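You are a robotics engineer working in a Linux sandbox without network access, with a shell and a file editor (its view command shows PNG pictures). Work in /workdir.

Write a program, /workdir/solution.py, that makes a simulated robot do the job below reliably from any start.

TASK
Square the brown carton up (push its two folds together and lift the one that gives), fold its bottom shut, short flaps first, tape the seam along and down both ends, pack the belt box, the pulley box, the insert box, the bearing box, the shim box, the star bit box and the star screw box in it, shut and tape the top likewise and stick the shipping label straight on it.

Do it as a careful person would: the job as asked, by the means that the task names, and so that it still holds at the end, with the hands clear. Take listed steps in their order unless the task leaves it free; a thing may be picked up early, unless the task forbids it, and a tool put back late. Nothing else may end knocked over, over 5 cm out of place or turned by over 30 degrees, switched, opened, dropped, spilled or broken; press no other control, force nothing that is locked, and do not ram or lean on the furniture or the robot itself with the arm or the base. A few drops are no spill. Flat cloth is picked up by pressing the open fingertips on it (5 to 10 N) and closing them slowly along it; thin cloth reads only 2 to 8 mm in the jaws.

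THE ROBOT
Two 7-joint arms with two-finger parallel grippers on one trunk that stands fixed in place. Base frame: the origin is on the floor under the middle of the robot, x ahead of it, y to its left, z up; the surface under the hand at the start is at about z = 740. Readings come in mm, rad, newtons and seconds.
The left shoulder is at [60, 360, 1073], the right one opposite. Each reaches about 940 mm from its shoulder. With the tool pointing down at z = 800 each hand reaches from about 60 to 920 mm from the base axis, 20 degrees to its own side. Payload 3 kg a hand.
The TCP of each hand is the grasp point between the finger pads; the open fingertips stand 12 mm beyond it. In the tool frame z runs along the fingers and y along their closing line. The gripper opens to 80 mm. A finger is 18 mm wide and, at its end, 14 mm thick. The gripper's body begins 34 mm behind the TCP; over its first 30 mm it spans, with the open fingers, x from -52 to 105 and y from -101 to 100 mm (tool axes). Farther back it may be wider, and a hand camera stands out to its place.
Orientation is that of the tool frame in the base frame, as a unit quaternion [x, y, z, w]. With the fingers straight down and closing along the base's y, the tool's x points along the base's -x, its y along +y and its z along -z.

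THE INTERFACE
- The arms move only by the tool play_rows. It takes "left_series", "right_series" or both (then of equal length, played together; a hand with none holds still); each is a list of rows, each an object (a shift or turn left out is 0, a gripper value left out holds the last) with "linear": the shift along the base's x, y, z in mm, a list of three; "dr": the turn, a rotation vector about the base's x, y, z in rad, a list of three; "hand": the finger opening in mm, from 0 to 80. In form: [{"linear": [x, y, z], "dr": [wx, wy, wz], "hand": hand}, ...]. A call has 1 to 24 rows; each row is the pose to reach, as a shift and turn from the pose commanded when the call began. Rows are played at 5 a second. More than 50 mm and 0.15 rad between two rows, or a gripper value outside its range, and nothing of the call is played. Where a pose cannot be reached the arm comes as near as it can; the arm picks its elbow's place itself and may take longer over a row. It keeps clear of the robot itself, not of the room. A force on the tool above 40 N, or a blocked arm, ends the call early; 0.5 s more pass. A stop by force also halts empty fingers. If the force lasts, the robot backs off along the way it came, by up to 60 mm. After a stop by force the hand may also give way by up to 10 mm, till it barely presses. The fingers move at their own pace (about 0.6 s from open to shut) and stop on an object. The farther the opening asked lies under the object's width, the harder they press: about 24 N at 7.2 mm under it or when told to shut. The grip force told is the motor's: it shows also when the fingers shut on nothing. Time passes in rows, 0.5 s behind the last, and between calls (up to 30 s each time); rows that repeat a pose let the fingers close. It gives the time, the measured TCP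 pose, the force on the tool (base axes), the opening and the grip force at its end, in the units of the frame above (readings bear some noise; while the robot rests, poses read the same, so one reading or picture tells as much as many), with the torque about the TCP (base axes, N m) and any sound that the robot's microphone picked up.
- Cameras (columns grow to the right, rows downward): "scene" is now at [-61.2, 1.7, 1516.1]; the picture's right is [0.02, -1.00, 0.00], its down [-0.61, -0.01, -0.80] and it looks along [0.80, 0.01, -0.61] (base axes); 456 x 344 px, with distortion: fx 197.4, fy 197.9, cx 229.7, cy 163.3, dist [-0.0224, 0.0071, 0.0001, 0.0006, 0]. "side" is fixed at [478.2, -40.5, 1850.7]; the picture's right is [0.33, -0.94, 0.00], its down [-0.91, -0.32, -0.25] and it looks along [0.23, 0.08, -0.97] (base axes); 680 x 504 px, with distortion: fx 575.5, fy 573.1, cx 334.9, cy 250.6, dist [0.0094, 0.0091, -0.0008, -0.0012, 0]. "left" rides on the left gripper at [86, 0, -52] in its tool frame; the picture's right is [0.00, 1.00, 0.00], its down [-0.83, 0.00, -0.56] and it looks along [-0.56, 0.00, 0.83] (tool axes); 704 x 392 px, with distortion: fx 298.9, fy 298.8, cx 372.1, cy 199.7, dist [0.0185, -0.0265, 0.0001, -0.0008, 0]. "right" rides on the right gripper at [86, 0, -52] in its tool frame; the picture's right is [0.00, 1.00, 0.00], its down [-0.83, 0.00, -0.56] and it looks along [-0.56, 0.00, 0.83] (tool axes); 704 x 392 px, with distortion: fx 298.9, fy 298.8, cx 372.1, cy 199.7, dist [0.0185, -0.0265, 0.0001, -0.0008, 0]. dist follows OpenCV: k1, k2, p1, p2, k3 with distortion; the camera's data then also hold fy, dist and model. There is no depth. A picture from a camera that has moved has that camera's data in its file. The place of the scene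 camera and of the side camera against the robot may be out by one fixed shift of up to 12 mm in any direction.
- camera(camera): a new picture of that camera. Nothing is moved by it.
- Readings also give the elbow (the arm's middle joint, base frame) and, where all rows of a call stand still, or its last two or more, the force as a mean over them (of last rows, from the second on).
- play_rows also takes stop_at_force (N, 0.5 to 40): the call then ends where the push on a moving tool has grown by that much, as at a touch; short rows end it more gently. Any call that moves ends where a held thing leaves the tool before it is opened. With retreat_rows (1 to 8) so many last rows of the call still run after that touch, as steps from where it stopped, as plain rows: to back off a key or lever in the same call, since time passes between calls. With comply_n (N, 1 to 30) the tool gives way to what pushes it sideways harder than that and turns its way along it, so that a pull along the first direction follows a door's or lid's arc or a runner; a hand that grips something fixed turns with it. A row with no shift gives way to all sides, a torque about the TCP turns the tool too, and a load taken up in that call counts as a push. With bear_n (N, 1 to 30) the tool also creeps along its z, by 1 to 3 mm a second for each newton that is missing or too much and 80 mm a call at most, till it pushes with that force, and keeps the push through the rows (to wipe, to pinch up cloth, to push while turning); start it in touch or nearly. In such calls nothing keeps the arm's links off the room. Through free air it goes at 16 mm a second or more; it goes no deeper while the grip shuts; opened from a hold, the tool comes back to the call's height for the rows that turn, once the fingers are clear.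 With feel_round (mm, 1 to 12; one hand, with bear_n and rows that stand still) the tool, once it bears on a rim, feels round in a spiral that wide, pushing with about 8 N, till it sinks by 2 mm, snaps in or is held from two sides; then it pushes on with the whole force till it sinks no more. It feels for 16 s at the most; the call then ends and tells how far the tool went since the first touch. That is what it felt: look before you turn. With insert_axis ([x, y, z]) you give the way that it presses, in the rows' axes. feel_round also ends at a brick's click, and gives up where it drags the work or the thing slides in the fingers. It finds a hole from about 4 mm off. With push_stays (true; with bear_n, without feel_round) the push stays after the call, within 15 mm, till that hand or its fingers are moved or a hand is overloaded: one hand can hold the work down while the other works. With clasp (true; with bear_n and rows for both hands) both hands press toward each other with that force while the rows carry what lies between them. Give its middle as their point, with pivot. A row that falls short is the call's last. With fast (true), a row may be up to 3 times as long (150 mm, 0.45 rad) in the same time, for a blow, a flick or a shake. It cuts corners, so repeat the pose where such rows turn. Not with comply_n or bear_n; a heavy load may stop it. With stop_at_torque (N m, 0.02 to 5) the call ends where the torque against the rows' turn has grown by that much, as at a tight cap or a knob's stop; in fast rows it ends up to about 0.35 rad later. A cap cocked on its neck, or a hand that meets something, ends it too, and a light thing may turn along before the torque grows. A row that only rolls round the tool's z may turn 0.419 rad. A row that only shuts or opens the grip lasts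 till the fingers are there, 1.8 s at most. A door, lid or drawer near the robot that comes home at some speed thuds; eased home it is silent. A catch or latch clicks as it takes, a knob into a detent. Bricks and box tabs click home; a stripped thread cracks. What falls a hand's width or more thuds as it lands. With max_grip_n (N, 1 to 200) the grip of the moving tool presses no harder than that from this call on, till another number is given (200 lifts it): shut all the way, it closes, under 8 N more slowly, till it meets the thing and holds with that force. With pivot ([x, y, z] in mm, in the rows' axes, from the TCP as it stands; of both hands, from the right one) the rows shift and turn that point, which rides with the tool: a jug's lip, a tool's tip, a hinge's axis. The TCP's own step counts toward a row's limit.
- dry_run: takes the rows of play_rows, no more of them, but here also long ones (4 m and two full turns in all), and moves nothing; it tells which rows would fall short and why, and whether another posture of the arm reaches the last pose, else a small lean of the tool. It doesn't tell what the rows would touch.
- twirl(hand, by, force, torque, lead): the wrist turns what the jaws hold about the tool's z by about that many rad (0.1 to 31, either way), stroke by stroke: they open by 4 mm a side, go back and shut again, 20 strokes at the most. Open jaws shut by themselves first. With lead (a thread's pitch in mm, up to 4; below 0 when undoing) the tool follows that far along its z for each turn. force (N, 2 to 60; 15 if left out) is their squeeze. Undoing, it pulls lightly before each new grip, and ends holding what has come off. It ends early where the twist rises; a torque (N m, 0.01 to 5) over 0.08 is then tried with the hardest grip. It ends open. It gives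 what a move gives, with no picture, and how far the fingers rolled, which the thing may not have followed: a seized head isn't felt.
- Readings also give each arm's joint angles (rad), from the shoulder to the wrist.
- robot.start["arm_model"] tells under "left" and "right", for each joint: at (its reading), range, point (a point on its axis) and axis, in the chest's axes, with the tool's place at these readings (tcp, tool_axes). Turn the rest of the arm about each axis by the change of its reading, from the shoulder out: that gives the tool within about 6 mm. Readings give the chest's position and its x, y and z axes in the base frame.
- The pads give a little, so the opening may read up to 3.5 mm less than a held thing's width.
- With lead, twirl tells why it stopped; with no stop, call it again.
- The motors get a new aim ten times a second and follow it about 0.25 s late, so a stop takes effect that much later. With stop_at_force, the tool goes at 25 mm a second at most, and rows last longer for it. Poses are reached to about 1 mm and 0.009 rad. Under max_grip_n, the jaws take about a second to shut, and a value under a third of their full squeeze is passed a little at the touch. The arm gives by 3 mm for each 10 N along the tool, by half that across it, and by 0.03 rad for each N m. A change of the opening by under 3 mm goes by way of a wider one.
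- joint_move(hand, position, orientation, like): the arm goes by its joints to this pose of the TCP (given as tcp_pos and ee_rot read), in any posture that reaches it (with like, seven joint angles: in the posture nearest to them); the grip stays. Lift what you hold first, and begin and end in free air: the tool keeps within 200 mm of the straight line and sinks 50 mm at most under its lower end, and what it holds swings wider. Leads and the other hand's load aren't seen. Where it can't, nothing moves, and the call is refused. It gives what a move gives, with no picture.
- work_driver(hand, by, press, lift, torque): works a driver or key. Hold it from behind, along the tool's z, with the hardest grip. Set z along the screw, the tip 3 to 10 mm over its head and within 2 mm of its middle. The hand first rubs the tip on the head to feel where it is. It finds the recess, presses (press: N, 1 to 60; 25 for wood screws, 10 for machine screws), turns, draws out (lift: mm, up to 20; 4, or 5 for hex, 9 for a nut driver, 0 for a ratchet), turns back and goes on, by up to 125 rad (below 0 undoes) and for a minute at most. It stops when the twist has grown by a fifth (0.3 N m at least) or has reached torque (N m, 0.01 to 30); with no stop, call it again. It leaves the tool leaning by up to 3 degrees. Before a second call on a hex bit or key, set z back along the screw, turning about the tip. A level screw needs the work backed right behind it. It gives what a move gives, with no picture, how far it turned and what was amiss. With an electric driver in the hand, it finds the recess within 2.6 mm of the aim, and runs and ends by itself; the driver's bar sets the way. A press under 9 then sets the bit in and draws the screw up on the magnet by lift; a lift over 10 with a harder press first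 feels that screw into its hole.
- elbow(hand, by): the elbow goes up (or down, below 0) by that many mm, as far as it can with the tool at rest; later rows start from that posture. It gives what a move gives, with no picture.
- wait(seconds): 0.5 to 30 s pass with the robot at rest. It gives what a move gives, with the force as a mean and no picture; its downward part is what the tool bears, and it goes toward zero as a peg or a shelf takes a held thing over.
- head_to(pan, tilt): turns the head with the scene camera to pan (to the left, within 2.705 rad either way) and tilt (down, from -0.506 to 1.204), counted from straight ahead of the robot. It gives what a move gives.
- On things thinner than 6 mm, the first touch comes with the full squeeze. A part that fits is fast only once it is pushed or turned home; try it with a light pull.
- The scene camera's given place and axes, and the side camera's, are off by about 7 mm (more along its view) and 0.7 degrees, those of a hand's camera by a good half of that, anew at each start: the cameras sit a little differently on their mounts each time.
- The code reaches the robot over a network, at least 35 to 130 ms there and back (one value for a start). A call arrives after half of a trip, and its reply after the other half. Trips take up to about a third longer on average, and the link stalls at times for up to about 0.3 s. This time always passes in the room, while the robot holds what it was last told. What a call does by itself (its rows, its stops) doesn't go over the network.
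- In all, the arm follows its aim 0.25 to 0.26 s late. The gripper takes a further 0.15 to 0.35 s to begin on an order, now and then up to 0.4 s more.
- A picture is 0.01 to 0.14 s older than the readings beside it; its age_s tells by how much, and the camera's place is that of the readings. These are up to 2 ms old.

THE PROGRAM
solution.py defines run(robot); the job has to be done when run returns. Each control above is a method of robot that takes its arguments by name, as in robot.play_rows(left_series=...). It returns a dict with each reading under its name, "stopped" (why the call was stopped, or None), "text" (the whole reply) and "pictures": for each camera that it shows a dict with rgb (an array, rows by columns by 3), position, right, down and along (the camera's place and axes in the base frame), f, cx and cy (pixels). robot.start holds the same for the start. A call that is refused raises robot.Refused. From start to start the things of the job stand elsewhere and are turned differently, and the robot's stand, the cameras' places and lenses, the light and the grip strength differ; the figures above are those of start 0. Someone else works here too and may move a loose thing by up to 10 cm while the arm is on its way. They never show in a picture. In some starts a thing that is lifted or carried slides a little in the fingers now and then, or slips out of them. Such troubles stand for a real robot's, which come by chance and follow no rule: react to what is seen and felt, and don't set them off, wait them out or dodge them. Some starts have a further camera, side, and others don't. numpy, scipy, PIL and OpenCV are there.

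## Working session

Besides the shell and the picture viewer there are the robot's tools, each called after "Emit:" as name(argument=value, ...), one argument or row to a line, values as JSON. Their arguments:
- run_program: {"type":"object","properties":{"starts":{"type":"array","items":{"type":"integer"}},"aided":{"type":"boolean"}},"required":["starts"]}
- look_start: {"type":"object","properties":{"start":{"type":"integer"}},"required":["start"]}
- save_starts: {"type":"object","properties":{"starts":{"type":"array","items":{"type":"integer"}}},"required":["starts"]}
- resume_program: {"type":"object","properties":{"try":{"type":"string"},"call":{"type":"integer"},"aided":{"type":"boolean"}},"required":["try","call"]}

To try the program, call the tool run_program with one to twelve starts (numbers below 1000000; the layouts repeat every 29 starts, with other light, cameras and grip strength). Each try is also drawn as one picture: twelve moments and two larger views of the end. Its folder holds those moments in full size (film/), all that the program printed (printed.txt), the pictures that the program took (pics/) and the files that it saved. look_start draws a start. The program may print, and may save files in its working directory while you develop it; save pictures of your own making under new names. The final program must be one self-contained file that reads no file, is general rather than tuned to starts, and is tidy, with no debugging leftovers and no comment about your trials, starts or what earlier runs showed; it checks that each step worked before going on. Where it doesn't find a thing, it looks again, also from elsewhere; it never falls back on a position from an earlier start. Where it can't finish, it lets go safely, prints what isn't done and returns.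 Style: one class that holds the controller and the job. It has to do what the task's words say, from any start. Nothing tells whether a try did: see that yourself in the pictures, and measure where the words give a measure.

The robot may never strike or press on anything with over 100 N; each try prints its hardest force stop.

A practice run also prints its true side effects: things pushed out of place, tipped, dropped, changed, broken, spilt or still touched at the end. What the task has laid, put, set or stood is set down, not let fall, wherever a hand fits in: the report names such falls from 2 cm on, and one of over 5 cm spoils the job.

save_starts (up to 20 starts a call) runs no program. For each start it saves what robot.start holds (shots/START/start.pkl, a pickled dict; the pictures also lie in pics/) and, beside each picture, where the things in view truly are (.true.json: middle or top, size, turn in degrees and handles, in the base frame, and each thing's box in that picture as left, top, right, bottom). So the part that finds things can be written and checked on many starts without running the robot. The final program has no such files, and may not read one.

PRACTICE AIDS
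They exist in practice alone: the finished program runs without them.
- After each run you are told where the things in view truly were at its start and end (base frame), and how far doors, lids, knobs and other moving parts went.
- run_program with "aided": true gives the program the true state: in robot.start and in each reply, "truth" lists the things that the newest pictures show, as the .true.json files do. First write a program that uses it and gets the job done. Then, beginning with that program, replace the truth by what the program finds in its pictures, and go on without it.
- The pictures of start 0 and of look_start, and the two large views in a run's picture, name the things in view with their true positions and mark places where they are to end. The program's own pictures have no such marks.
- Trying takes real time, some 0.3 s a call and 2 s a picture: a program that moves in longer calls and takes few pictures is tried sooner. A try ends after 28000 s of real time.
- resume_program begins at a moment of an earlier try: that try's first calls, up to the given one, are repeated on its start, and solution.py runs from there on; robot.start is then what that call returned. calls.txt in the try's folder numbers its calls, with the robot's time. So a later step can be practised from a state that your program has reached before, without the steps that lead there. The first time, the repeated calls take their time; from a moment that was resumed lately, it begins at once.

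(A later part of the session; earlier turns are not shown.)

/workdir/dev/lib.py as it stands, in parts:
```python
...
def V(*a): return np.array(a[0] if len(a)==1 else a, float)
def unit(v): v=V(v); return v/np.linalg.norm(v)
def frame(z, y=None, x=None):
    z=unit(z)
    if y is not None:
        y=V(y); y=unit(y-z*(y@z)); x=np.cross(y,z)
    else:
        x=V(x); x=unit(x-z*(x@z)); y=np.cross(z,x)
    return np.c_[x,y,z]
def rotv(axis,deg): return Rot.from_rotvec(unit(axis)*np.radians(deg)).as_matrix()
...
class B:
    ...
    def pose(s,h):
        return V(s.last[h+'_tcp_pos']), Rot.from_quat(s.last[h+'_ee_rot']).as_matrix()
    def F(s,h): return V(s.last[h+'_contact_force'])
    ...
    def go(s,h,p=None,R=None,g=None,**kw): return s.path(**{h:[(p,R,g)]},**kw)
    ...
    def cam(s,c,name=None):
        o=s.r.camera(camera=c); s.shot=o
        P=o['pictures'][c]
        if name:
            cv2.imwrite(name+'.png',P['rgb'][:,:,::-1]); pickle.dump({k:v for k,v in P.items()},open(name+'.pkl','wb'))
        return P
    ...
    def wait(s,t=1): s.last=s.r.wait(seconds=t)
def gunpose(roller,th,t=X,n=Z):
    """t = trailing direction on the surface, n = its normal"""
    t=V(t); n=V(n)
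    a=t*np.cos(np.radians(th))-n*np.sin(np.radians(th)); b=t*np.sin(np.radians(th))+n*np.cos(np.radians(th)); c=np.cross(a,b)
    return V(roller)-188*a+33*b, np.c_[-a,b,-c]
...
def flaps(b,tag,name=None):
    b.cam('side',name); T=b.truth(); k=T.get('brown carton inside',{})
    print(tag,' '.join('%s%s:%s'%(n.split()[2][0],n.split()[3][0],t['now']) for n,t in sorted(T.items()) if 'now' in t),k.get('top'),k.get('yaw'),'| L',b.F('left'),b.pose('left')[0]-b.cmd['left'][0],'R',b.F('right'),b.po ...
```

```bash
cd /workdir; ls; ls runs | tail -5; ls runs/030_start5; cat dev/lib.py; cat dev/e16*.py; cat dev/mk.sh
```

```text
dev
pics
runs
shots
solution.py
start0
tmp
026_start5
027_start5
028_start5
029_start5
030_start5
c1.pkl
c1.png
calls.txt
film
film.png
l0.pkl
l0.png
l1.pkl
l1.png
pics
printed.txt
s0.pkl
s0.png
s1.pkl
s1.png
solution.py
import numpy as np, cv2, time, json, pickle
from scipy.spatial.transform import Rotation as Rot, Slerp
np.set_printoptions(precision=1, suppress=True, linewidth=200)
def V(*a): return np.array(a[0] if len(a)==1 else a, float)
def unit(v): v=V(v); return v/np.linalg.norm(v)
def frame(z, y=None, x=None):
    z=unit(z)
    if y is not None:
        y=V(y); y=unit(y-z*(y@z)); x=np.cross(y,z)
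    else:
        x=V(x); x=unit(x-z*(x@z)); y=np.cross(z,x)
    return np.c_[x,y,z]
def rotv(axis,deg): return Rot.from_rotvec(unit(axis)*np.radians(deg)).as_matrix()
DOWN=frame((0,0,-1),(0,1,0))
X,Y,Z=np.eye(3)
class B:
    def __init__(s,robot):
        s.r=robot; s.last=robot.start; s.n=0
        s.cmd={h:s.pose(h) for h in ('left','right')}
    def pose(s,h):
        return V(s.last[h+'_tcp_pos']), Rot.from_quat(s.last[h+'_ee_rot']).as_matrix()
    def F(s,h): return V(s.last[h+'_contact_force'])
    def rep(s,tag=''):
        o=s.last
        print(tag,'t=%.1f'%o['t'],'STOP:%s'%o['stopped'][8:62] if o['stopped'] else '', ' | '.join('%s %s F%s g%.1f'%(h[0],V(o[h+'_tcp_pos']),V(o[h+'_contact_force']),o[h+'_finger_gap']) for h in ('left','right')), o.get('sound',''))
    def path(s,left=None,right=None,step=40,rstep=0.14,**kw):
        """each is a list of waypoints (p,R,hand); lists of equal length"""
        W={h:w for h,w in (('left',left),('right',right)) if w}
        n=len(next(iter(W.values())))
        rows={h:[] for h in W}; cur={h:s.cmd[h] for h in W}
        for i in range(n):
            k=1; tg={}
            for h in W:
                w=list(W[h][i])+[None]*2
                p=cur[h][0] if w[0] is None else V(w[0]); R=cur[h][1] if w[1] is None else w[1]
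                rv=Rot.from_matrix(R@cur[h][1].T).as_rotvec()
                k=max(k,int(np.ceil(np.linalg.norm(p-cur[h][0])/step-1e-6)),int(np.ceil(np.linalg.norm(rv)/rstep-1e-6)))
                tg[h]=(p,R,rv,w[2])
            for h in W:
                p,R,rv,g=tg[h]
                for j in range(1,k+1):
                    rows[h].append((cur[h][0]+(p-cur[h][0])*j/k, Rot.from_rotvec(rv*j/k).as_matrix()@cur[h][1], g))
                cur[h]=(p,R)
        N=len(next(iter(rows.values())))
        for a in range(0,N,24):
            args={}
            for h in W:
                p0,R0=s.cmd[h]; L=[]
                for p,R,g in rows[h][a:a+24]:
                    d={'linear':(p-p0).tolist(),'dr':Rot.from_matrix(R@R0.T).as_rotvec().tolist()}
                    if g is not None: d['hand']=float(g)
                    L.append(d)
                args[h+'_series']=L
            s.last=s.r.play_rows(**args,**kw); s.n+=1
            if s.last['stopped']:
                for h in W: s.cmd[h]=s.pose(h)
                return False
            for h in W:
                s.cmd[h]=rows[h][min(a+24,N)-1][:2]
                if np.linalg.norm(s.pose(h)[0]-s.cmd[h][0])>25: print('  off',h,s.pose(h)[0]-s.cmd[h][0])
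            ex=[l for l in s.last['text'].split('\n') if not l.startswith(('t:','left_','right_','chest','head','left joints','right joints','stops so far'))]
            if ex: print('  TXT',ex)
            for h in W:
                if any(l.startswith(h+' hand out of reach') for l in ex): print(s.q('left'),s.q('right')); raise SystemExit('reach')
        return True
    def go(s,h,p=None,R=None,g=None,**kw): return s.path(**{h:[(p,R,g)]},**kw)
    def jm(s,h,p,R,like=None):
        k={'like':list(like)} if like is not None else {}
        s.last=s.r.joint_move(hand=h,position=list(map(float,p)),orientation=Rot.from_matrix(R).as_quat().tolist(),**k)
        s.cmd[h]=s.pose(h)
    def cam(s,c,name=None):
        o=s.r.camera(camera=c); s.shot=o
        P=o['pictures'][c]
        if name:
            cv2.imwrite(name+'.png',P['rgb'][:,:,::-1]); pickle.dump({k:v for k,v in P.items()},open(name+'.pkl','wb'))
        return P
    def truth(s,o=None):
        return {t['name']:t for t in (o or s.shot).get('truth',[])}
    def lookpose(s,target,dirn,dist,up):
        """tool pose whose camera looks along dirn at the target; up = world direction of picture's up"""
        al=unit(dirn); dn=-V(up); dn=unit(dn-al*(dn@al)); rt=np.cross(dn,al)
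        Ct=np.c_[[0,1,0],[-0.826,0,-0.563],[-0.563,0,0.826]]
        R=np.c_[rt,dn,al]@Ct.T
        u,_,vt=np.linalg.svd(R); R=u@vt
        return V(target)-al*dist-R@V(86,0,-52),R
    def tr(s,*keys,cam='side',name=None):
        s.cam(cam,name); T=s.truth(); out=[]
        for n,t in T.items():
            if any(k in n for k in keys) and 'inside' not in n:
                out.append('%s %s %s'%(n.replace('brown carton','C'),[int(v) for v in t['centre']], t['now'] if 'now' in t else 'yaw%s tilt%s'%(t['yaw'],t['tilt'])))
        print('   T:','; '.join(sorted(out))); return T
    def q(s,h): return np.round(s.last[h+'_joint angles'],2).tolist()
    def tq(s,tag,t=0.5,q=False):
        s.wait(t); o=s.last
        print(tag,'t%.0f'%o['t'],*['%s dp%s F%s g%.1f'%(h[0],s.pose(h)[0]-s.cmd[h][0],V(o[h+'_mean force']),o[h+'_finger_gap']) for h in ('left','right')],o.get('sound',''),*([s.q('left'),s.q('right')] if q else []))
    def both(s,L,R,**k): return s.path(left=[L],right=[R],**k)
    def grip(s,g,n=3): return s.path(left=[(None,None,g)]*n,right=[(None,None,g)]*n)
    def hold(s,h,g,n=3): return s.path(**{h:[(None,None,g)]*n})
    def wait(s,t=1): s.last=s.r.wait(seconds=t)
def gunpose(roller,th,t=X,n=Z):
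    """t = trailing direction on the surface, n = its normal"""
    t=V(t); n=V(n)
    a=t*np.cos(np.radians(th))-n*np.sin(np.radians(th)); b=t*np.sin(np.radians(th))+n*np.cos(np.radians(th)); c=np.cross(a,b)
    return V(roller)-188*a+33*b, np.c_[-a,b,-c]
def pinch(c,Rc,phi,fl=0,sl=-1,sr=1,r1=125,r2=35,toe=15,back=0):
    eu,eh,ew=Rc.T; a=np.radians(phi); t=np.radians(toe); f=np.radians(fl)
    d=eu*np.cos(a)+ew*np.sin(a); n=-eu*np.sin(a)+ew*np.cos(a)
    eL=eh*np.cos(f)-n*np.sin(f); eR=eh*np.cos(f)+n*np.sin(f)
    zL=eL*np.cos(t)+d*np.sin(t); zR=eR*np.cos(t)-d*np.sin(t)
    L=(c-110*eu+d*(r1-80)+1.8*n-47*eh-62*eL-back*zL, frame(zL,x=-d*sl))
    R=(c+110*eu+d*(r2-80)-1.8*n-47*eh-62*eR-back*zR, frame(zR,x=d*sr))
    return L,R
def flap_push(hinge,u,al,be,r,xdir,half=14,off=0):
    """closed fingers on the outer face of a flap folded by al; u inward; be = dip of the tool"""
    a,b_=np.radians(al),np.radians(be)
    e=u*np.sin(a)+Z*np.cos(a); m=-u*np.cos(a)+Z*np.sin(a)
    f=u*np.cos(b_)-Z*np.sin(b_); p=u*np.sin(b_)+Z*np.cos(b_)
    T=V(hinge)+r*e+3.6*m+half*p*np.clip((al-be)/10,-1,1)
    return T-12*f+off*V(xdir), frame(f,x=xdir)
def fpush(hinge,u,al,r,be,xdir,th=3.6,half=9):
    """finger on the face of a flap turned by al toward u; tool dips by be toward u"""
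    a,b_=np.radians(al),np.radians(be)
    e=u*np.sin(a)+Z*np.cos(a); m=-u*np.cos(a)+Z*np.sin(a)
    f=u*np.cos(b_)-Z*np.sin(b_); p=u*np.sin(b_)+Z*np.cos(b_)
    T=V(hinge)+r*e+th*m+half*p*np.clip((al-be)/20,-1,1)
    return T-12*f, frame(f,x=xdir)
def ydown(yaw): return rotv(Z,yaw)@DOWN
def cpose(b,name=None):
    T=b.tr('wall','flap',name=name); k=T['brown carton inside']; w=T.get('brown carton left wall') or T.get('brown carton right wall')
    t=rotv(Z,k['yaw'])@X
    if t[0]-t[1]<0: t=-t
    print('   c',k['top'],k['yaw'])
    return V(k['top'][0],k['top'][1],0),t,np.cross(Z,t)
def flaps(b,tag,name=None):
    b.cam('side',name); T=b.truth(); k=T.get('brown carton inside',{})
    print(tag,' '.join('%s%s:%s'%(n.split()[2][0],n.split()[3][0],t['now']) for n,t in sorted(T.items()) if 'now' in t),k.get('top'),k.get('yaw'),'| L',b.F('left'),b.pose('left')[0]-b.cmd['left'][0],'R',b.F('right'),b.pose('right')[0]-b.cmd['right'][0],b.last.get('sound',''))
def run(robot):
    b=B(robot); top=925; c=V(647,8,0); t=rotv(Z,-49.3)@X; s=np.cross(Z,t)
    def gq(tag): b.wait(0.6); o=b.last; F=V(o['right_mean force'])+4.1*Z; FL=V(o['left_mean force']); print(tag,'dp',b.pose('right')[0]-b.cmd['right'][0],'F(t,s,z)',V(F@t,F@s,F[2]),'Ts %.2f'%(V(o['right_torque'])@s),'FL',V(FL@t,FL@s,FL[2]),o.get('sound',''))
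    G=ydown(2)
    b.go('right',(695,-260.5,1000),G,70); b.go('right',(695,-260.5,768),G); b.hold('right',0); b.go('right',(695,-260.5,1000),G)
    f=unit(t*np.sin(np.radians(30))-Z*np.cos(np.radians(30))); RL=frame(f,x=-t)
    tip=lambda z:c-20*t+(top+z+4.5)*Z-12*f
    b.go('left',tip(100),RL,80); b.go('left',tip(45)); 
    b.go('left',tip(-2),step=8); flaps(b,'held'); b.go('left',tip(-5)); flaps(b,'held'); print(b.q('left'))
    b.go('right',(690,-280,1050),ydown(-90))
    def gp(u,z,th): return gunpose(c+u*t+(top+z)*Z,th,t)
    b.go('right',*gp(170,30,90)); b.go('right',*gp(145,-45,115)); gq('pre'); print(b.q('right')); b.cam('side','s0'); b.cam('left','l0')
    for u in (130,126,123,120,117): b.go('right',*gp(u,-45,115),step=4); gq('u%d'%u)
    for z in (-35,-25,-10,0): b.go('right',*gp(119,z,115),step=4); gq('z%d'%z)
    for u,z in ((119,6),(114,10),(105,10),(90,10),(70,10)): b.go('right',*gp(u,z,105),step=4); gq('u%d z%d'%(u,z))
    flaps(b,'top','s1'); b.cam('left','l1'); b.cam('scene','c1')
#!/bin/bash
cd /workdir; cat dev/lib.py "$@" > solution.py
```

```bash
cd /workdir; cat runs/030_start5/printed.txt | head -60; cat tmp/mont.py; tail -20 runs/030_start5/calls.txt; python3 tmp/mont.py tmp/m.png 2 1 runs/030_start5/s0.png runs/030_start5/s1.png runs/030_start5/l0.png runs/030_start5/l1.png
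```

```text
held bb:83.9 fb:83.9 lb:89.4 lw:89.5 rb:89.4 [646.0, 7.0, 916.0] -49.0 | L [-0.4 -1.3 10.7] [-2.5 -0.9  5.3] R [-0.1 -0.8 -3.7] [-4.1 -0.7 -1.2] 
held bb:86.3 fb:86.4 lb:89.5 lw:89.5 rb:89.5 [646.0, 7.0, 916.0] -49.0 | L [-0.9  0.4 11.8] [-2.2 -1.1  6.2] R [ 0.3 -0.1 -3.4] [-4.2 -0.5 -1.2] 
[-0.52, 0.7, 1.02, 2.06, -1.01, 0.33, 0.28]
pre dp [ 3.6 -2.3  3.1] F(t,s,z) [-0.2  0.1  0.1] Ts -0.06 FL [-1.2 -0.1 10.2] 
[0.58, 0.59, -0.54, 1.79, 2.48, 1.04, 1.15]
u130 dp [ 1.7 -1.1  1.7] F(t,s,z) [0.2 0.1 0.1] Ts -0.08 FL [-1.2  0.2 10.1] 
u126 dp [ 2.1 -2.1  1.5] F(t,s,z) [ 0.1  0.2 -0.1] Ts -0.06 FL [-1.1 -0.2  9.9] 
u123 dp [ 2.2 -2.8  2.5] F(t,s,z) [ 2.7 -0.2  0.2] Ts -0.46 FL [-1.5 -0.1 10.1] 
  TXT ['heard: rip']
u120 dp [ 3.4 -3.5  1.9] F(t,s,z) [ 4.3 -0.3  0.6] Ts -0.71 FL [-1.7 -0.  10.3] 
u117 dp [ 3.7 -4.5  1.7] F(t,s,z) [6.6 0.5 0.4] Ts -1.08 FL [-2.2 -0.1 10.5] 
z-35 dp [ 1.6 -3.9  1.4] F(t,s,z) [ 5.5 -0.1 -0.3] Ts -0.99 FL [-2.3 -0.4 10.8] 
  TXT ['heard: rip']
z-25 dp [ 1.4 -4.6  1.9] F(t,s,z) [ 5.4 -0.1  0.1] Ts -0.91 FL [-2.4 -0.2 10.1] 
  TXT ['heard: rip']
z-10 dp [ 1.9 -4.1  1.7] F(t,s,z) [ 5.   0.3 -0.6] Ts -0.94 FL [-2.7  0.1 10.4] 
z0 dp [ 1.5 -3.8  1.6] F(t,s,z) [ 5.4 -0.1 -0.2] Ts -1.03 FL [-2.7  0.2 10.2] 
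  TXT ['heard: rip']
u119 z6 dp [ 1.1 -1.1  2.8] F(t,s,z) [2.5 0.1 3.3] Ts -0.23 FL [-2.1  0.4  9.7] 
u114 z10 dp [ 1.4 -2.8  1. ] F(t,s,z) [4.  0.1 0.4] Ts -0.68 FL [-2.6 -0.1 10.3] 
u105 z10 dp [ 2.5 -5.5  3.3] F(t,s,z) [ 8.3 -0.   3.2] Ts -1.24 FL [-3.2 -0.3 10.6] 
u90 z10 dp [ 3.8 -6.1  8.1] F(t,s,z) [11.7  0.2 10.9] Ts -1.47 FL [-3.9  0.1 10.1] 
u70 z10 dp [ 3.1 -6.7 11.8] F(t,s,z) [12.7  0.6 17.4] Ts -1.66 FL [-3.6 -1.2  9.7] 
top bb:87.4 fb:87.4 lb:89.6 lw:89.7 rb:89.6 [646.0, 8.0, 916.0] -49.0 | L [-2.4  2.7  9.4] [-2.8 -0.2  5.6] R [ 9.8 -9.4 12.9] [ 3.1 -6.7 11.8] 
import sys
from PIL import Image, ImageDraw
# usage: mont.py out cols scale files...
out,cols,sc=sys.argv[1],int(sys.argv[2]),float(sys.argv[3])
ims=[]
for f in sys.argv[4:]:
    crop=None
    if '@' in f: f,c=f.split('@'); crop=tuple(map(int,c.split(',')))
    m=Image.open(f).convert('RGB')
    if crop: m=m.crop(crop)
    m=m.resize((int(m.width*sc),int(m.height*sc)),Image.LANCZOS)
    ImageDraw.Draw(m).text((3,3),f.split('/')[-1],fill=(255,255,0)); ims.append(m)
w=max(m.width for m in ims); h=max(m.height for m in ims)
W=Image.new('RGB',(w*cols,h*((len(ims)+cols-1)//cols)))
for i,m in enumerate(ims): W.paste(m,((i%cols)*w,(i//cols)*h))
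W.save(out)
214 270.1 s wait
215 271.2 s play_rows
216 272.4 s wait
217 273.8 s play_rows
218 274.9 s wait
219 276.1 s play_rows
220 277.2 s wait
221 279.8 s play_rows
222 280.9 s wait
223 281.9 s play_rows
224 283.0 s wait
225 284.2 s play_rows
226 285.4 s wait
227 286.7 s play_rows
228 287.9 s wait
229 289.4 s play_rows
230 290.6 s wait
231 290.6 s camera
232 290.7 s camera
233 290.8 s camera
```

View /workdir/tmp/m.png

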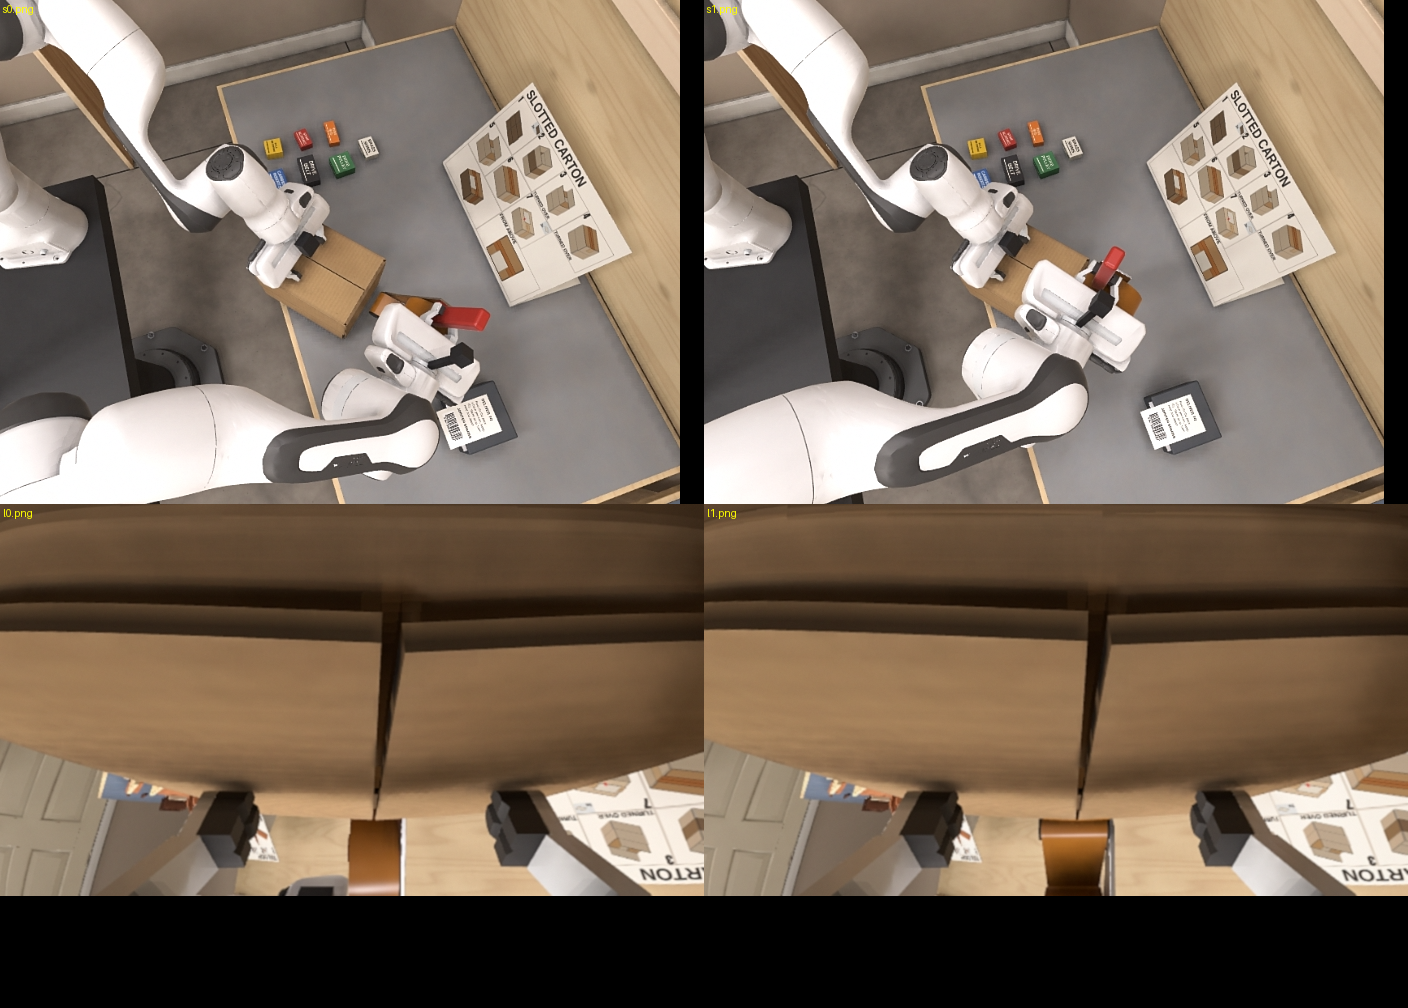

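```bash
cd /workdir; python3 tmp/mont.py tmp/m.png 2 4 runs/030_start5/s1.png@310,210,470,350 runs/030_start5/l1.png@290,252,450,392 runs/030_start5/c1.png@190,120,350,260 runs/030_start5/s0.png@340,240,500,380; tail -30 runs/030_start5/printed.txt | cut -c1-600; cat dev/vis.py
```

```text
held bb:83.9 fb:83.9 lb:89.4 lw:89.5 rb:89.4 [646.0, 7.0, 916.0] -49.0 | L [-0.4 -1.3 10.7] [-2.5 -0.9  5.3] R [-0.1 -0.8 -3.7] [-4.1 -0.7 -1.2] 
held bb:86.3 fb:86.4 lb:89.5 lw:89.5 rb:89.5 [646.0, 7.0, 916.0] -49.0 | L [-0.9  0.4 11.8] [-2.2 -1.1  6.2] R [ 0.3 -0.1 -3.4] [-4.2 -0.5 -1.2] 
[-0.52, 0.7, 1.02, 2.06, -1.01, 0.33, 0.28]
pre dp [ 3.6 -2.3  3.1] F(t,s,z) [-0.2  0.1  0.1] Ts -0.06 FL [-1.2 -0.1 10.2] 
[0.58, 0.59, -0.54, 1.79, 2.48, 1.04, 1.15]
u130 dp [ 1.7 -1.1  1.7] F(t,s,z) [0.2 0.1 0.1] Ts -0.08 FL [-1.2  0.2 10.1] 
u126 dp [ 2.1 -2.1  1.5] F(t,s,z) [ 0.1  0.2 -0.1] Ts -0.06 FL [-1.1 -0.2  9.9] 
u123 dp [ 2.2 -2.8  2.5] F(t,s,z) [ 2.7 -0.2  0.2] Ts -0.46 FL [-1.5 -0.1 10.1] 
  TXT ['heard: rip']
u120 dp [ 3.4 -3.5  1.9] F(t,s,z) [ 4.3 -0.3  0.6] Ts -0.71 FL [-1.7 -0.  10.3] 
u117 dp [ 3.7 -4.5  1.7] F(t,s,z) [6.6 0.5 0.4] Ts -1.08 FL [-2.2 -0.1 10.5] 
z-35 dp [ 1.6 -3.9  1.4] F(t,s,z) [ 5.5 -0.1 -0.3] Ts -0.99 FL [-2.3 -0.4 10.8] 
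  TXT ['heard: rip']
z-25 dp [ 1.4 -4.6  1.9] F(t,s,z) [ 5.4 -0.1  0.1] Ts -0.91 FL [-2.4 -0.2 10.1] 
  TXT ['heard: rip']
z-10 dp [ 1.9 -4.1  1.7] F(t,s,z) [ 5.   0.3 -0.6] Ts -0.94 FL [-2.7  0.1 10.4] 
z0 dp [ 1.5 -3.8  1.6] F(t,s,z) [ 5.4 -0.1 -0.2] Ts -1.03 FL [-2.7  0.2 10.2] 
  TXT ['heard: rip']
u119 z6 dp [ 1.1 -1.1  2.8] F(t,s,z) [2.5 0.1 3.3] Ts -0.23 FL [-2.1  0.4  9.7] 
u114 z10 dp [ 1.4 -2.8  1. ] F(t,s,z) [4.  0.1 0.4] Ts -0.68 FL [-2.6 -0.1 10.3] 
u105 z10 dp [ 2.5 -5.5  3.3] F(t,s,z) [ 8.3 -0.   3.2] Ts -1.24 FL [-3.2 -0.3 10.6] 
u90 z10 dp [ 3.8 -6.1  8.1] F(t,s,z) [11.7  0.2 10.9] Ts -1.47 FL [-3.9  0.1 10.1] 
u70 z10 dp [ 3.1 -6.7 11.8] F(t,s,z) [12.7  0.6 17.4] Ts -1.66 FL [-3.6 -1.2  9.7] 
top bb:87.4 fb:87.4 lb:89.6 lw:89.7 rb:89.6 [646.0, 8.0, 916.0] -49.0 | L [-2.4  2.7  9.4] [-2.8 -0.2  5.6] R [ 9.8 -9.4 12.9] [ 3.1 -6.7 11.8] 
import numpy as np, cv2, pickle, json
def load(f):
    if f.endswith('.pkl'): return pickle.load(open(f,'rb'))
    d=json.load(open(f[:-4]+'.json')); d['rgb']=cv2.imread(f)[:,:,::-1].copy(); return d
def proj(P,pts):
    q=np.asarray(pts,float)-np.asarray(P['position'])
    z=q@np.asarray(P['along']); x=q@np.asarray(P['right'])/z; y=q@np.asarray(P['down'])/z
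    k1,k2,p1,p2,k3=P['dist']; r=x*x+y*y; d=1+k1*r+k2*r*r+k3*r**3
    u=x*d+2*p1*x*y+p2*(r+2*x*x); v=y*d+p1*(r+2*y*y)+2*p2*x*y
    o=np.stack([P['f']*u+P['cx'],P['fy']*v+P['cy']],-1); o[(z<1)|(r>2.6)]=-1000
    return o
def ray(P,uv):
    K=np.array([[P['f'],0,P['cx']],[0,P['fy'],P['cy']],[0,0,1]])
    n=cv2.undistortPoints(np.array(uv,float).reshape(-1,1,2),K,np.array(P['dist'],float)).reshape(-1,2)
    d=n[:,:1]*np.asarray(P['right'])+n[:,1:]*np.asarray(P['down'])+np.asarray(P['along'])
    return d/np.linalg.norm(d,axis=1,keepdims=True)
def hit(P,uv,o,n=(0,0,1)):
    if np.isscalar(o): o=(0,0,o)
    d=ray(P,uv); n=np.asarray(n,float); c=np.asarray(P['position'])
    return c+d*(((np.asarray(o)-c)@n)/(d@n))[:,None]
def tri(obs):
    A=np.zeros((3,3)); b=np.zeros(3)
    for P,uv in obs:
        d=ray(P,uv)[0]; M=np.eye(3)-np.outer(d,d); A+=M; b+=M@np.asarray(P['position'])
    return np.linalg.solve(A,b)
def ortho(P,o,eu,ev,ur,vr,s=3,grid=20):
    us=np.arange(ur[0],ur[1],1/s); vs=np.arange(vr[1],vr[0],-1/s)
    pts=np.asarray(o,float)+us[None,:,None]*np.asarray(eu,float)+vs[:,None,None]*np.asarray(ev,float)
    m=proj(P,pts).astype(np.float32)
    im=cv2.remap(P['rgb'][:,:,::-1].copy(),m[...,0],m[...,1],cv2.INTER_CUBIC)
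    if grid:
        ov=im.copy()
        for u in range(int(np.ceil(ur[0]/grid))*grid,int(ur[1]),grid):
            x=int((u-ur[0])*s); cv2.line(ov,(x,0),(x,im.shape[0]),(255,255,0),1); cv2.putText(im,str(u),(x+2,12),0,0.4,(0,255,255),1)
        for v in range(int(np.ceil(vr[0]/grid))*grid,int(vr[1]),grid):
            y=int((vr[1]-v)*s); cv2.line(ov,(0,y),(im.shape[1],y),(255,255,0),1); cv2.putText(im,str(v),(2,y-2),0,0.4,(0,255,255),1)
        im=cv2.addWeighted(im,0.75,ov,0.25,0)
    return im
```

View /workdir/tmp/m.png

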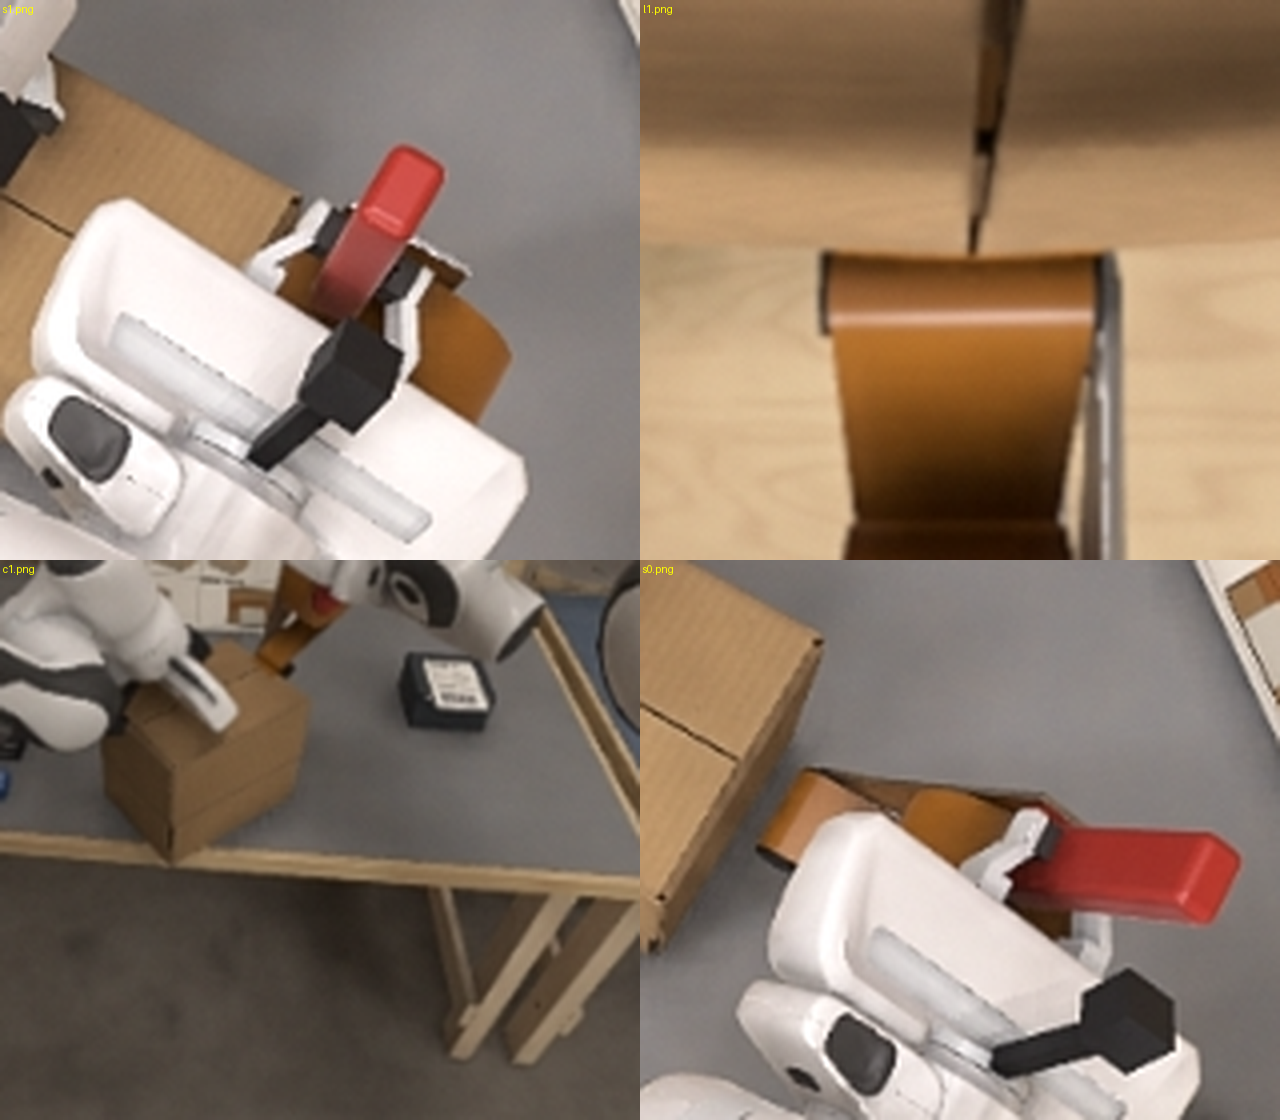

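```bash
cd /workdir; python3 - <<'E'
import re
s=open('dev/lib.py').read()
print(s[-900:])
E
cat > dev/e17.py <<'E'
def run(robot):
    b=B(robot); top=925; c=V(647,8,0); t=rotv(Z,-49.3)@X; s=np.cross(Z,t)
    def gq(tag): b.wait(0.6); o=b.last; F=V(o['right_mean force'])+4.1*Z; FL=V(o['left_mean force']); d=b.pose('right')[0]-b.cmd['right'][0]; print(tag,'dp',V(d@t,d@s,d[2]),'F(t,s,z)',V(F@t,F@s,F[2]),'Ts %.2f'%(V(o['right_torque'])@s),'FL',V(FL@t,FL@s,FL[2]))
    f=unit(t*np.sin(np.radians(30))-Z*np.cos(np.radians(30))); RL=frame(f,x=-t)
    tip=lambda z,u=-20:c+u*t+(top+z+4.5)*Z-12*f
    def gp(u,z,th): return gunpose(c+u*t+(top+z)*Z,th,t)
    b.cmd['left']=(tip(-5),RL); b.cmd['right']=gp(119,0,115)
    for u,z in ((120,8),(118,15),(112,19),(105,18),(100,14),(95,10),(85,8),(70,8),(55,8)): b.go('right',*gp(u,z,100),step=4); gq('u%d z%d'%(u,z))
    flaps(b,'top','s1'); b.cam('left','l1')
    b.go('left',tip(10),step=5); flaps(b,'released'); gq('rel'); b.go('left',tip(60,-120)); b.cam('left','l2'); b.cam('scene','c1')
    for u,z in ((30,8),(0,8)): b.go('right',*gp(u,z,100),step=4); gq('u%d z%d'%(u,z))
    flaps(b,'mid','s2'); b.cam('left','l3'); b.cam('scene','c2')
E
dev/mk.sh dev/e17.py
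```

```text
a); m=-u*np.cos(a)+Z*np.sin(a)
    f=u*np.cos(b_)-Z*np.sin(b_); p=u*np.sin(b_)+Z*np.cos(b_)
    T=V(hinge)+r*e+th*m+half*p*np.clip((al-be)/20,-1,1)
    return T-12*f, frame(f,x=xdir)
def ydown(yaw): return rotv(Z,yaw)@DOWN
def cpose(b,name=None):
    T=b.tr('wall','flap',name=name); k=T['brown carton inside']; w=T.get('brown carton left wall') or T.get('brown carton right wall')
    t=rotv(Z,k['yaw'])@X
    if t[0]-t[1]<0: t=-t
    print('   c',k['top'],k['yaw'])
    return V(k['top'][0],k['top'][1],0),t,np.cross(Z,t)
def flaps(b,tag,name=None):
    b.cam('side',name); T=b.truth(); k=T.get('brown carton inside',{})
    print(tag,' '.join('%s%s:%s'%(n.split()[2][0],n.split()[3][0],t['now']) for n,t in sorted(T.items()) if 'now' in t),k.get('top'),k.get('yaw'),'| L',b.F('left'),b.pose('left')[0]-b.cmd['left'][0],'R',b.F('right'),b.pose('right')[0]-b.cmd['right'][0],b.last.get('sound',''))
```

Emit:
resume_program(
  try="030_start5",
  call=220,
  aided=true,
)

```text
start 5: the program ran to its end; ended at 310 s after 33 calls; force stops 0; side effects: pk gun is still touched; picture: runs/031_start5/film.png
truly, at the start (base frame, mm): brown carton middle [725.0, 130.0, 742.0], turned -90.0 degrees; belt box middle [710.0, 320.0, 754.0], turned -92.0 degrees; brown carton inside top [680.0, 130.0, 823.0], turned -90.0 degrees; pulley box middle [800.0, 310.0, 755.0], turned -86.0 degrees; insert box middle [625.0, 315.0, 751.0], turned -87.0 degrees; bearing box middle [640.0, 415.0, 754.0], turned -95.0 degrees; shim box middle [885.0, 340.0, 750.0], turned -88.0 degrees; star bit box middle [805.0, 415.0, 750.0], turned -94.0 degrees; star screw box middle [725.0, 420.0, 751.0], turned -84.0 degrees; shipping label middle [845.0, -380.0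, 815.0], turned -90.0 degrees; brown carton back bottom flap middle [634.0, -30.0, 751.0], turned to 0.0 degrees (shut 90.0, open 0.0); brown carton back wall middle [725.0, -30.0, 751.0], turned to 178.0 degrees (shut 90.0, open 0.0); brown carton front bottom flap middle [634.0, 130.0, 742.0], turned to 0.0 degrees (shut 90.0, open 0.0); brown carton left bottom flap middle [638.0, 160.0, 748.0], turned to 0.0 degrees (shut 90.0, open 0.0); brown carton left wall middle [725.0, 160.0, 748.0], turned to 2.0 degrees (shut 90.0, open 0.0); red tape gun middle [744.0, -241.0, 769.0], turned 2.0 degrees
truly, at the end (base frame, mm): brown carton middle [584.0, -46.0, 871.0], turned -49.0 degrees; belt box middle [710.0, 320.0, 754.0], turned -92.0 degrees; brown carton inside top [646.0, 8.0, 916.0], turned -49.0 degrees; pulley box middle [800.0, 310.0, 755.0], turned -86.0 degrees; insert box middle [625.0, 315.0, 751.0], turned -87.0 degrees; bearing box middle [640.0, 415.0, 754.0], turned -95.0 degrees; shim box middle [885.0, 340.0, 750.0], turned -88.0 degrees; star bit box middle [805.0, 415.0, 750.0], turned -94.0 degrees; star screw box middle [725.0, 420.0, 751.0], turned -84.0 degrees; shipping label middle [845.0, -380.0, 815.0], turned -90.0 degrees; red tape gun middle [693.0, -48.0, 1064.0], turned 128.0 degrees; brown carton left bottom flap middle [600.0, 61.0, 918.0], turned to 89.8 degrees (shut 90.0, open 0.0); brown carton left wall middle [573.0, 92.0, 871.0], turned to 89.4 degrees (shut 90.0, open 0.0); brown carton front bottom flap middle [615.0, -19.0, 922.0], turned to 90.1 degrees (shut 90.0, open 0.0); brown carton back bottom flap middle [678.0, 33.0, 922.0], turned to 90.1 degrees (shut 90.0, open 0.0); brown carton back wall middle [709.0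, 60.0, 871.0], turned to 90.6 degrees (shut 90.0, open 0.0)
truly, parts that move: brown carton back bottom flap turns from 90 (shut) to 0 (open) degrees: 0 at the start, 0 to 90.1 on the way, 90.1 at the end; brown carton back wall turns from 90 (shut) to 0 (open) degrees: 178 at the start, 90.6 to 178 on the way, 90.6 at the end; brown carton front bottom flap turns from 90 (shut) to 0 (open) degrees: 0 at the start, 0 to 90.1 on the way, 90.1 at the end; brown carton left bottom flap turns from 90 (shut) to 0 (open) degrees: 0 at the start, 0 to 89.8 on the way, 89.8 at the end; brown carton left wall turns from 90 (shut) to 0 (open) degrees: 2 at the start, 2 to 89.5 on the way, 89.4 at the end; brown carton right bottom flap turns from 90 (shut) to 0 (open) degrees: 87.6 at the start, 87.6 to 89.8 on the way, 89.8 at the end; brown carton right wall turns from 90 (shut) to 0 (open) degrees: 89.3 at the start, 89.3 to 89.3 on the way, 89.3 at the end; brown carton right top flap turns from 90 (shut) to 0 (open) degrees: 0.3 at the start, 0.3 to 0.3 on the way, 0.3 at the end
  TXT ['heard: rip']
u120 z8 dp [0.7 0.3 1.2] F(t,s,z) [ 0.8 -0.   0.2] Ts -0.07 FL [-2.2  0.1 10.1]
u118 z15 dp [1.3 0.  1.4] F(t,s,z) [-0.   0.1 -0.2] Ts 0.02 FL [-1.7 -0.1  9.7]
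u112 z19 dp [1.3 0.  2.7] F(t,s,z) [ 0.1  0.1 -0.1] Ts 0.03 FL [-2.1 -0.1  9.8]
u105 z18 dp [0.8 0.4 2.5] F(t,s,z) [ 0.1 -0.  -0. ] Ts 0.03 FL [-2.   0.1 10.1]
u100 z14 dp [ 0.8 -0.6  3.5] F(t,s,z) [ 0.3 -0.   5.5] Ts 0.31 FL [-1.7 -0.1  9. ]
u95 z10 dp [ 2.4 -0.4  4.7] F(t,s,z) [ 1.  -0.2 10. ] Ts 0.47 FL [-0.9  0.3  5.6]
  TXT ['heard: rip']
u85 z8 dp [ 1.3 -0.   5.9] F(t,s,z) [ 1.6 -0.3 14.2] Ts 0.65 FL [-0.5  0.4  5.8]
  TXT ['heard: rip']
u70 z8 dp [ 2.1 -1.   5.9] F(t,s,z) [ 1.4  0.  13. ] Ts 0.65 FL [-0.8  0.3  5.9]
  TXT ['heard: rip']
u55 z8 dp [ 0.8 -0.2  5.8] F(t,s,z) [ 1.9 -0.1 13.9] Ts 0.69 FL [-0.7  0.6  5.3]
top bb:90.0 bw:90.6 fb:90.1 lb:89.8 lt:-0.1 lw:89.4 None None | L [0.2 1.1 4.7] [-2.5 -0.8  3.7] R [ 1.1 -1.7  9.7] [ 0.4 -0.7  5.8] 
released bb:90.1 fb:90.1 lb:89.8 lw:89.4 rb:89.8 [646.0, 7.0, 916.0] -49.0 | L [-0.3 -0.6  0.1] [-2.6  0.6  0.7] R [ 0.5 -1.3  9. ] [ 0.5 -0.6  5.7] 
rel dp [0.7 0.  5.7] F(t,s,z) [ 1.2 -0.4 14. ] Ts 0.72 FL [-0.  -0.  -0.1]
  TXT ['heard: rip']
u30 z8 dp [0.9 0.8 5.8] F(t,s,z) [ 1.5 -0.1 13.2] Ts 0.69 FL [-0.2 -0.1 -0.4]
  TXT ['heard: rip']
u0 z8 dp [ 0.4 -0.5  5.9] F(t,s,z) [ 1.6  0.  13.3] Ts 0.67 FL [ 0.1  0.  -0.1]
mid bb:90.1 bw:90.6 fb:90.1 lb:89.8 lw:89.4 [646.0, 8.0, 916.0] -49.0 | L [-0.6 -0.1 -0.1] [-5.  -0.   0.7] R [ 0.2 -1.4  9.1] [-0.1 -0.6  5.9]
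```

```bash
cd /workdir; python3 tmp/mont.py tmp/m.png 2 1 runs/031_start5/l1.png runs/031_start5/l2.png runs/031_start5/l3.png runs/031_start5/s2.png; tail -3 runs/031_start5/calls.txt
```

```text
251 310.2 s camera
252 310.3 s camera
253 310.4 s camera
```

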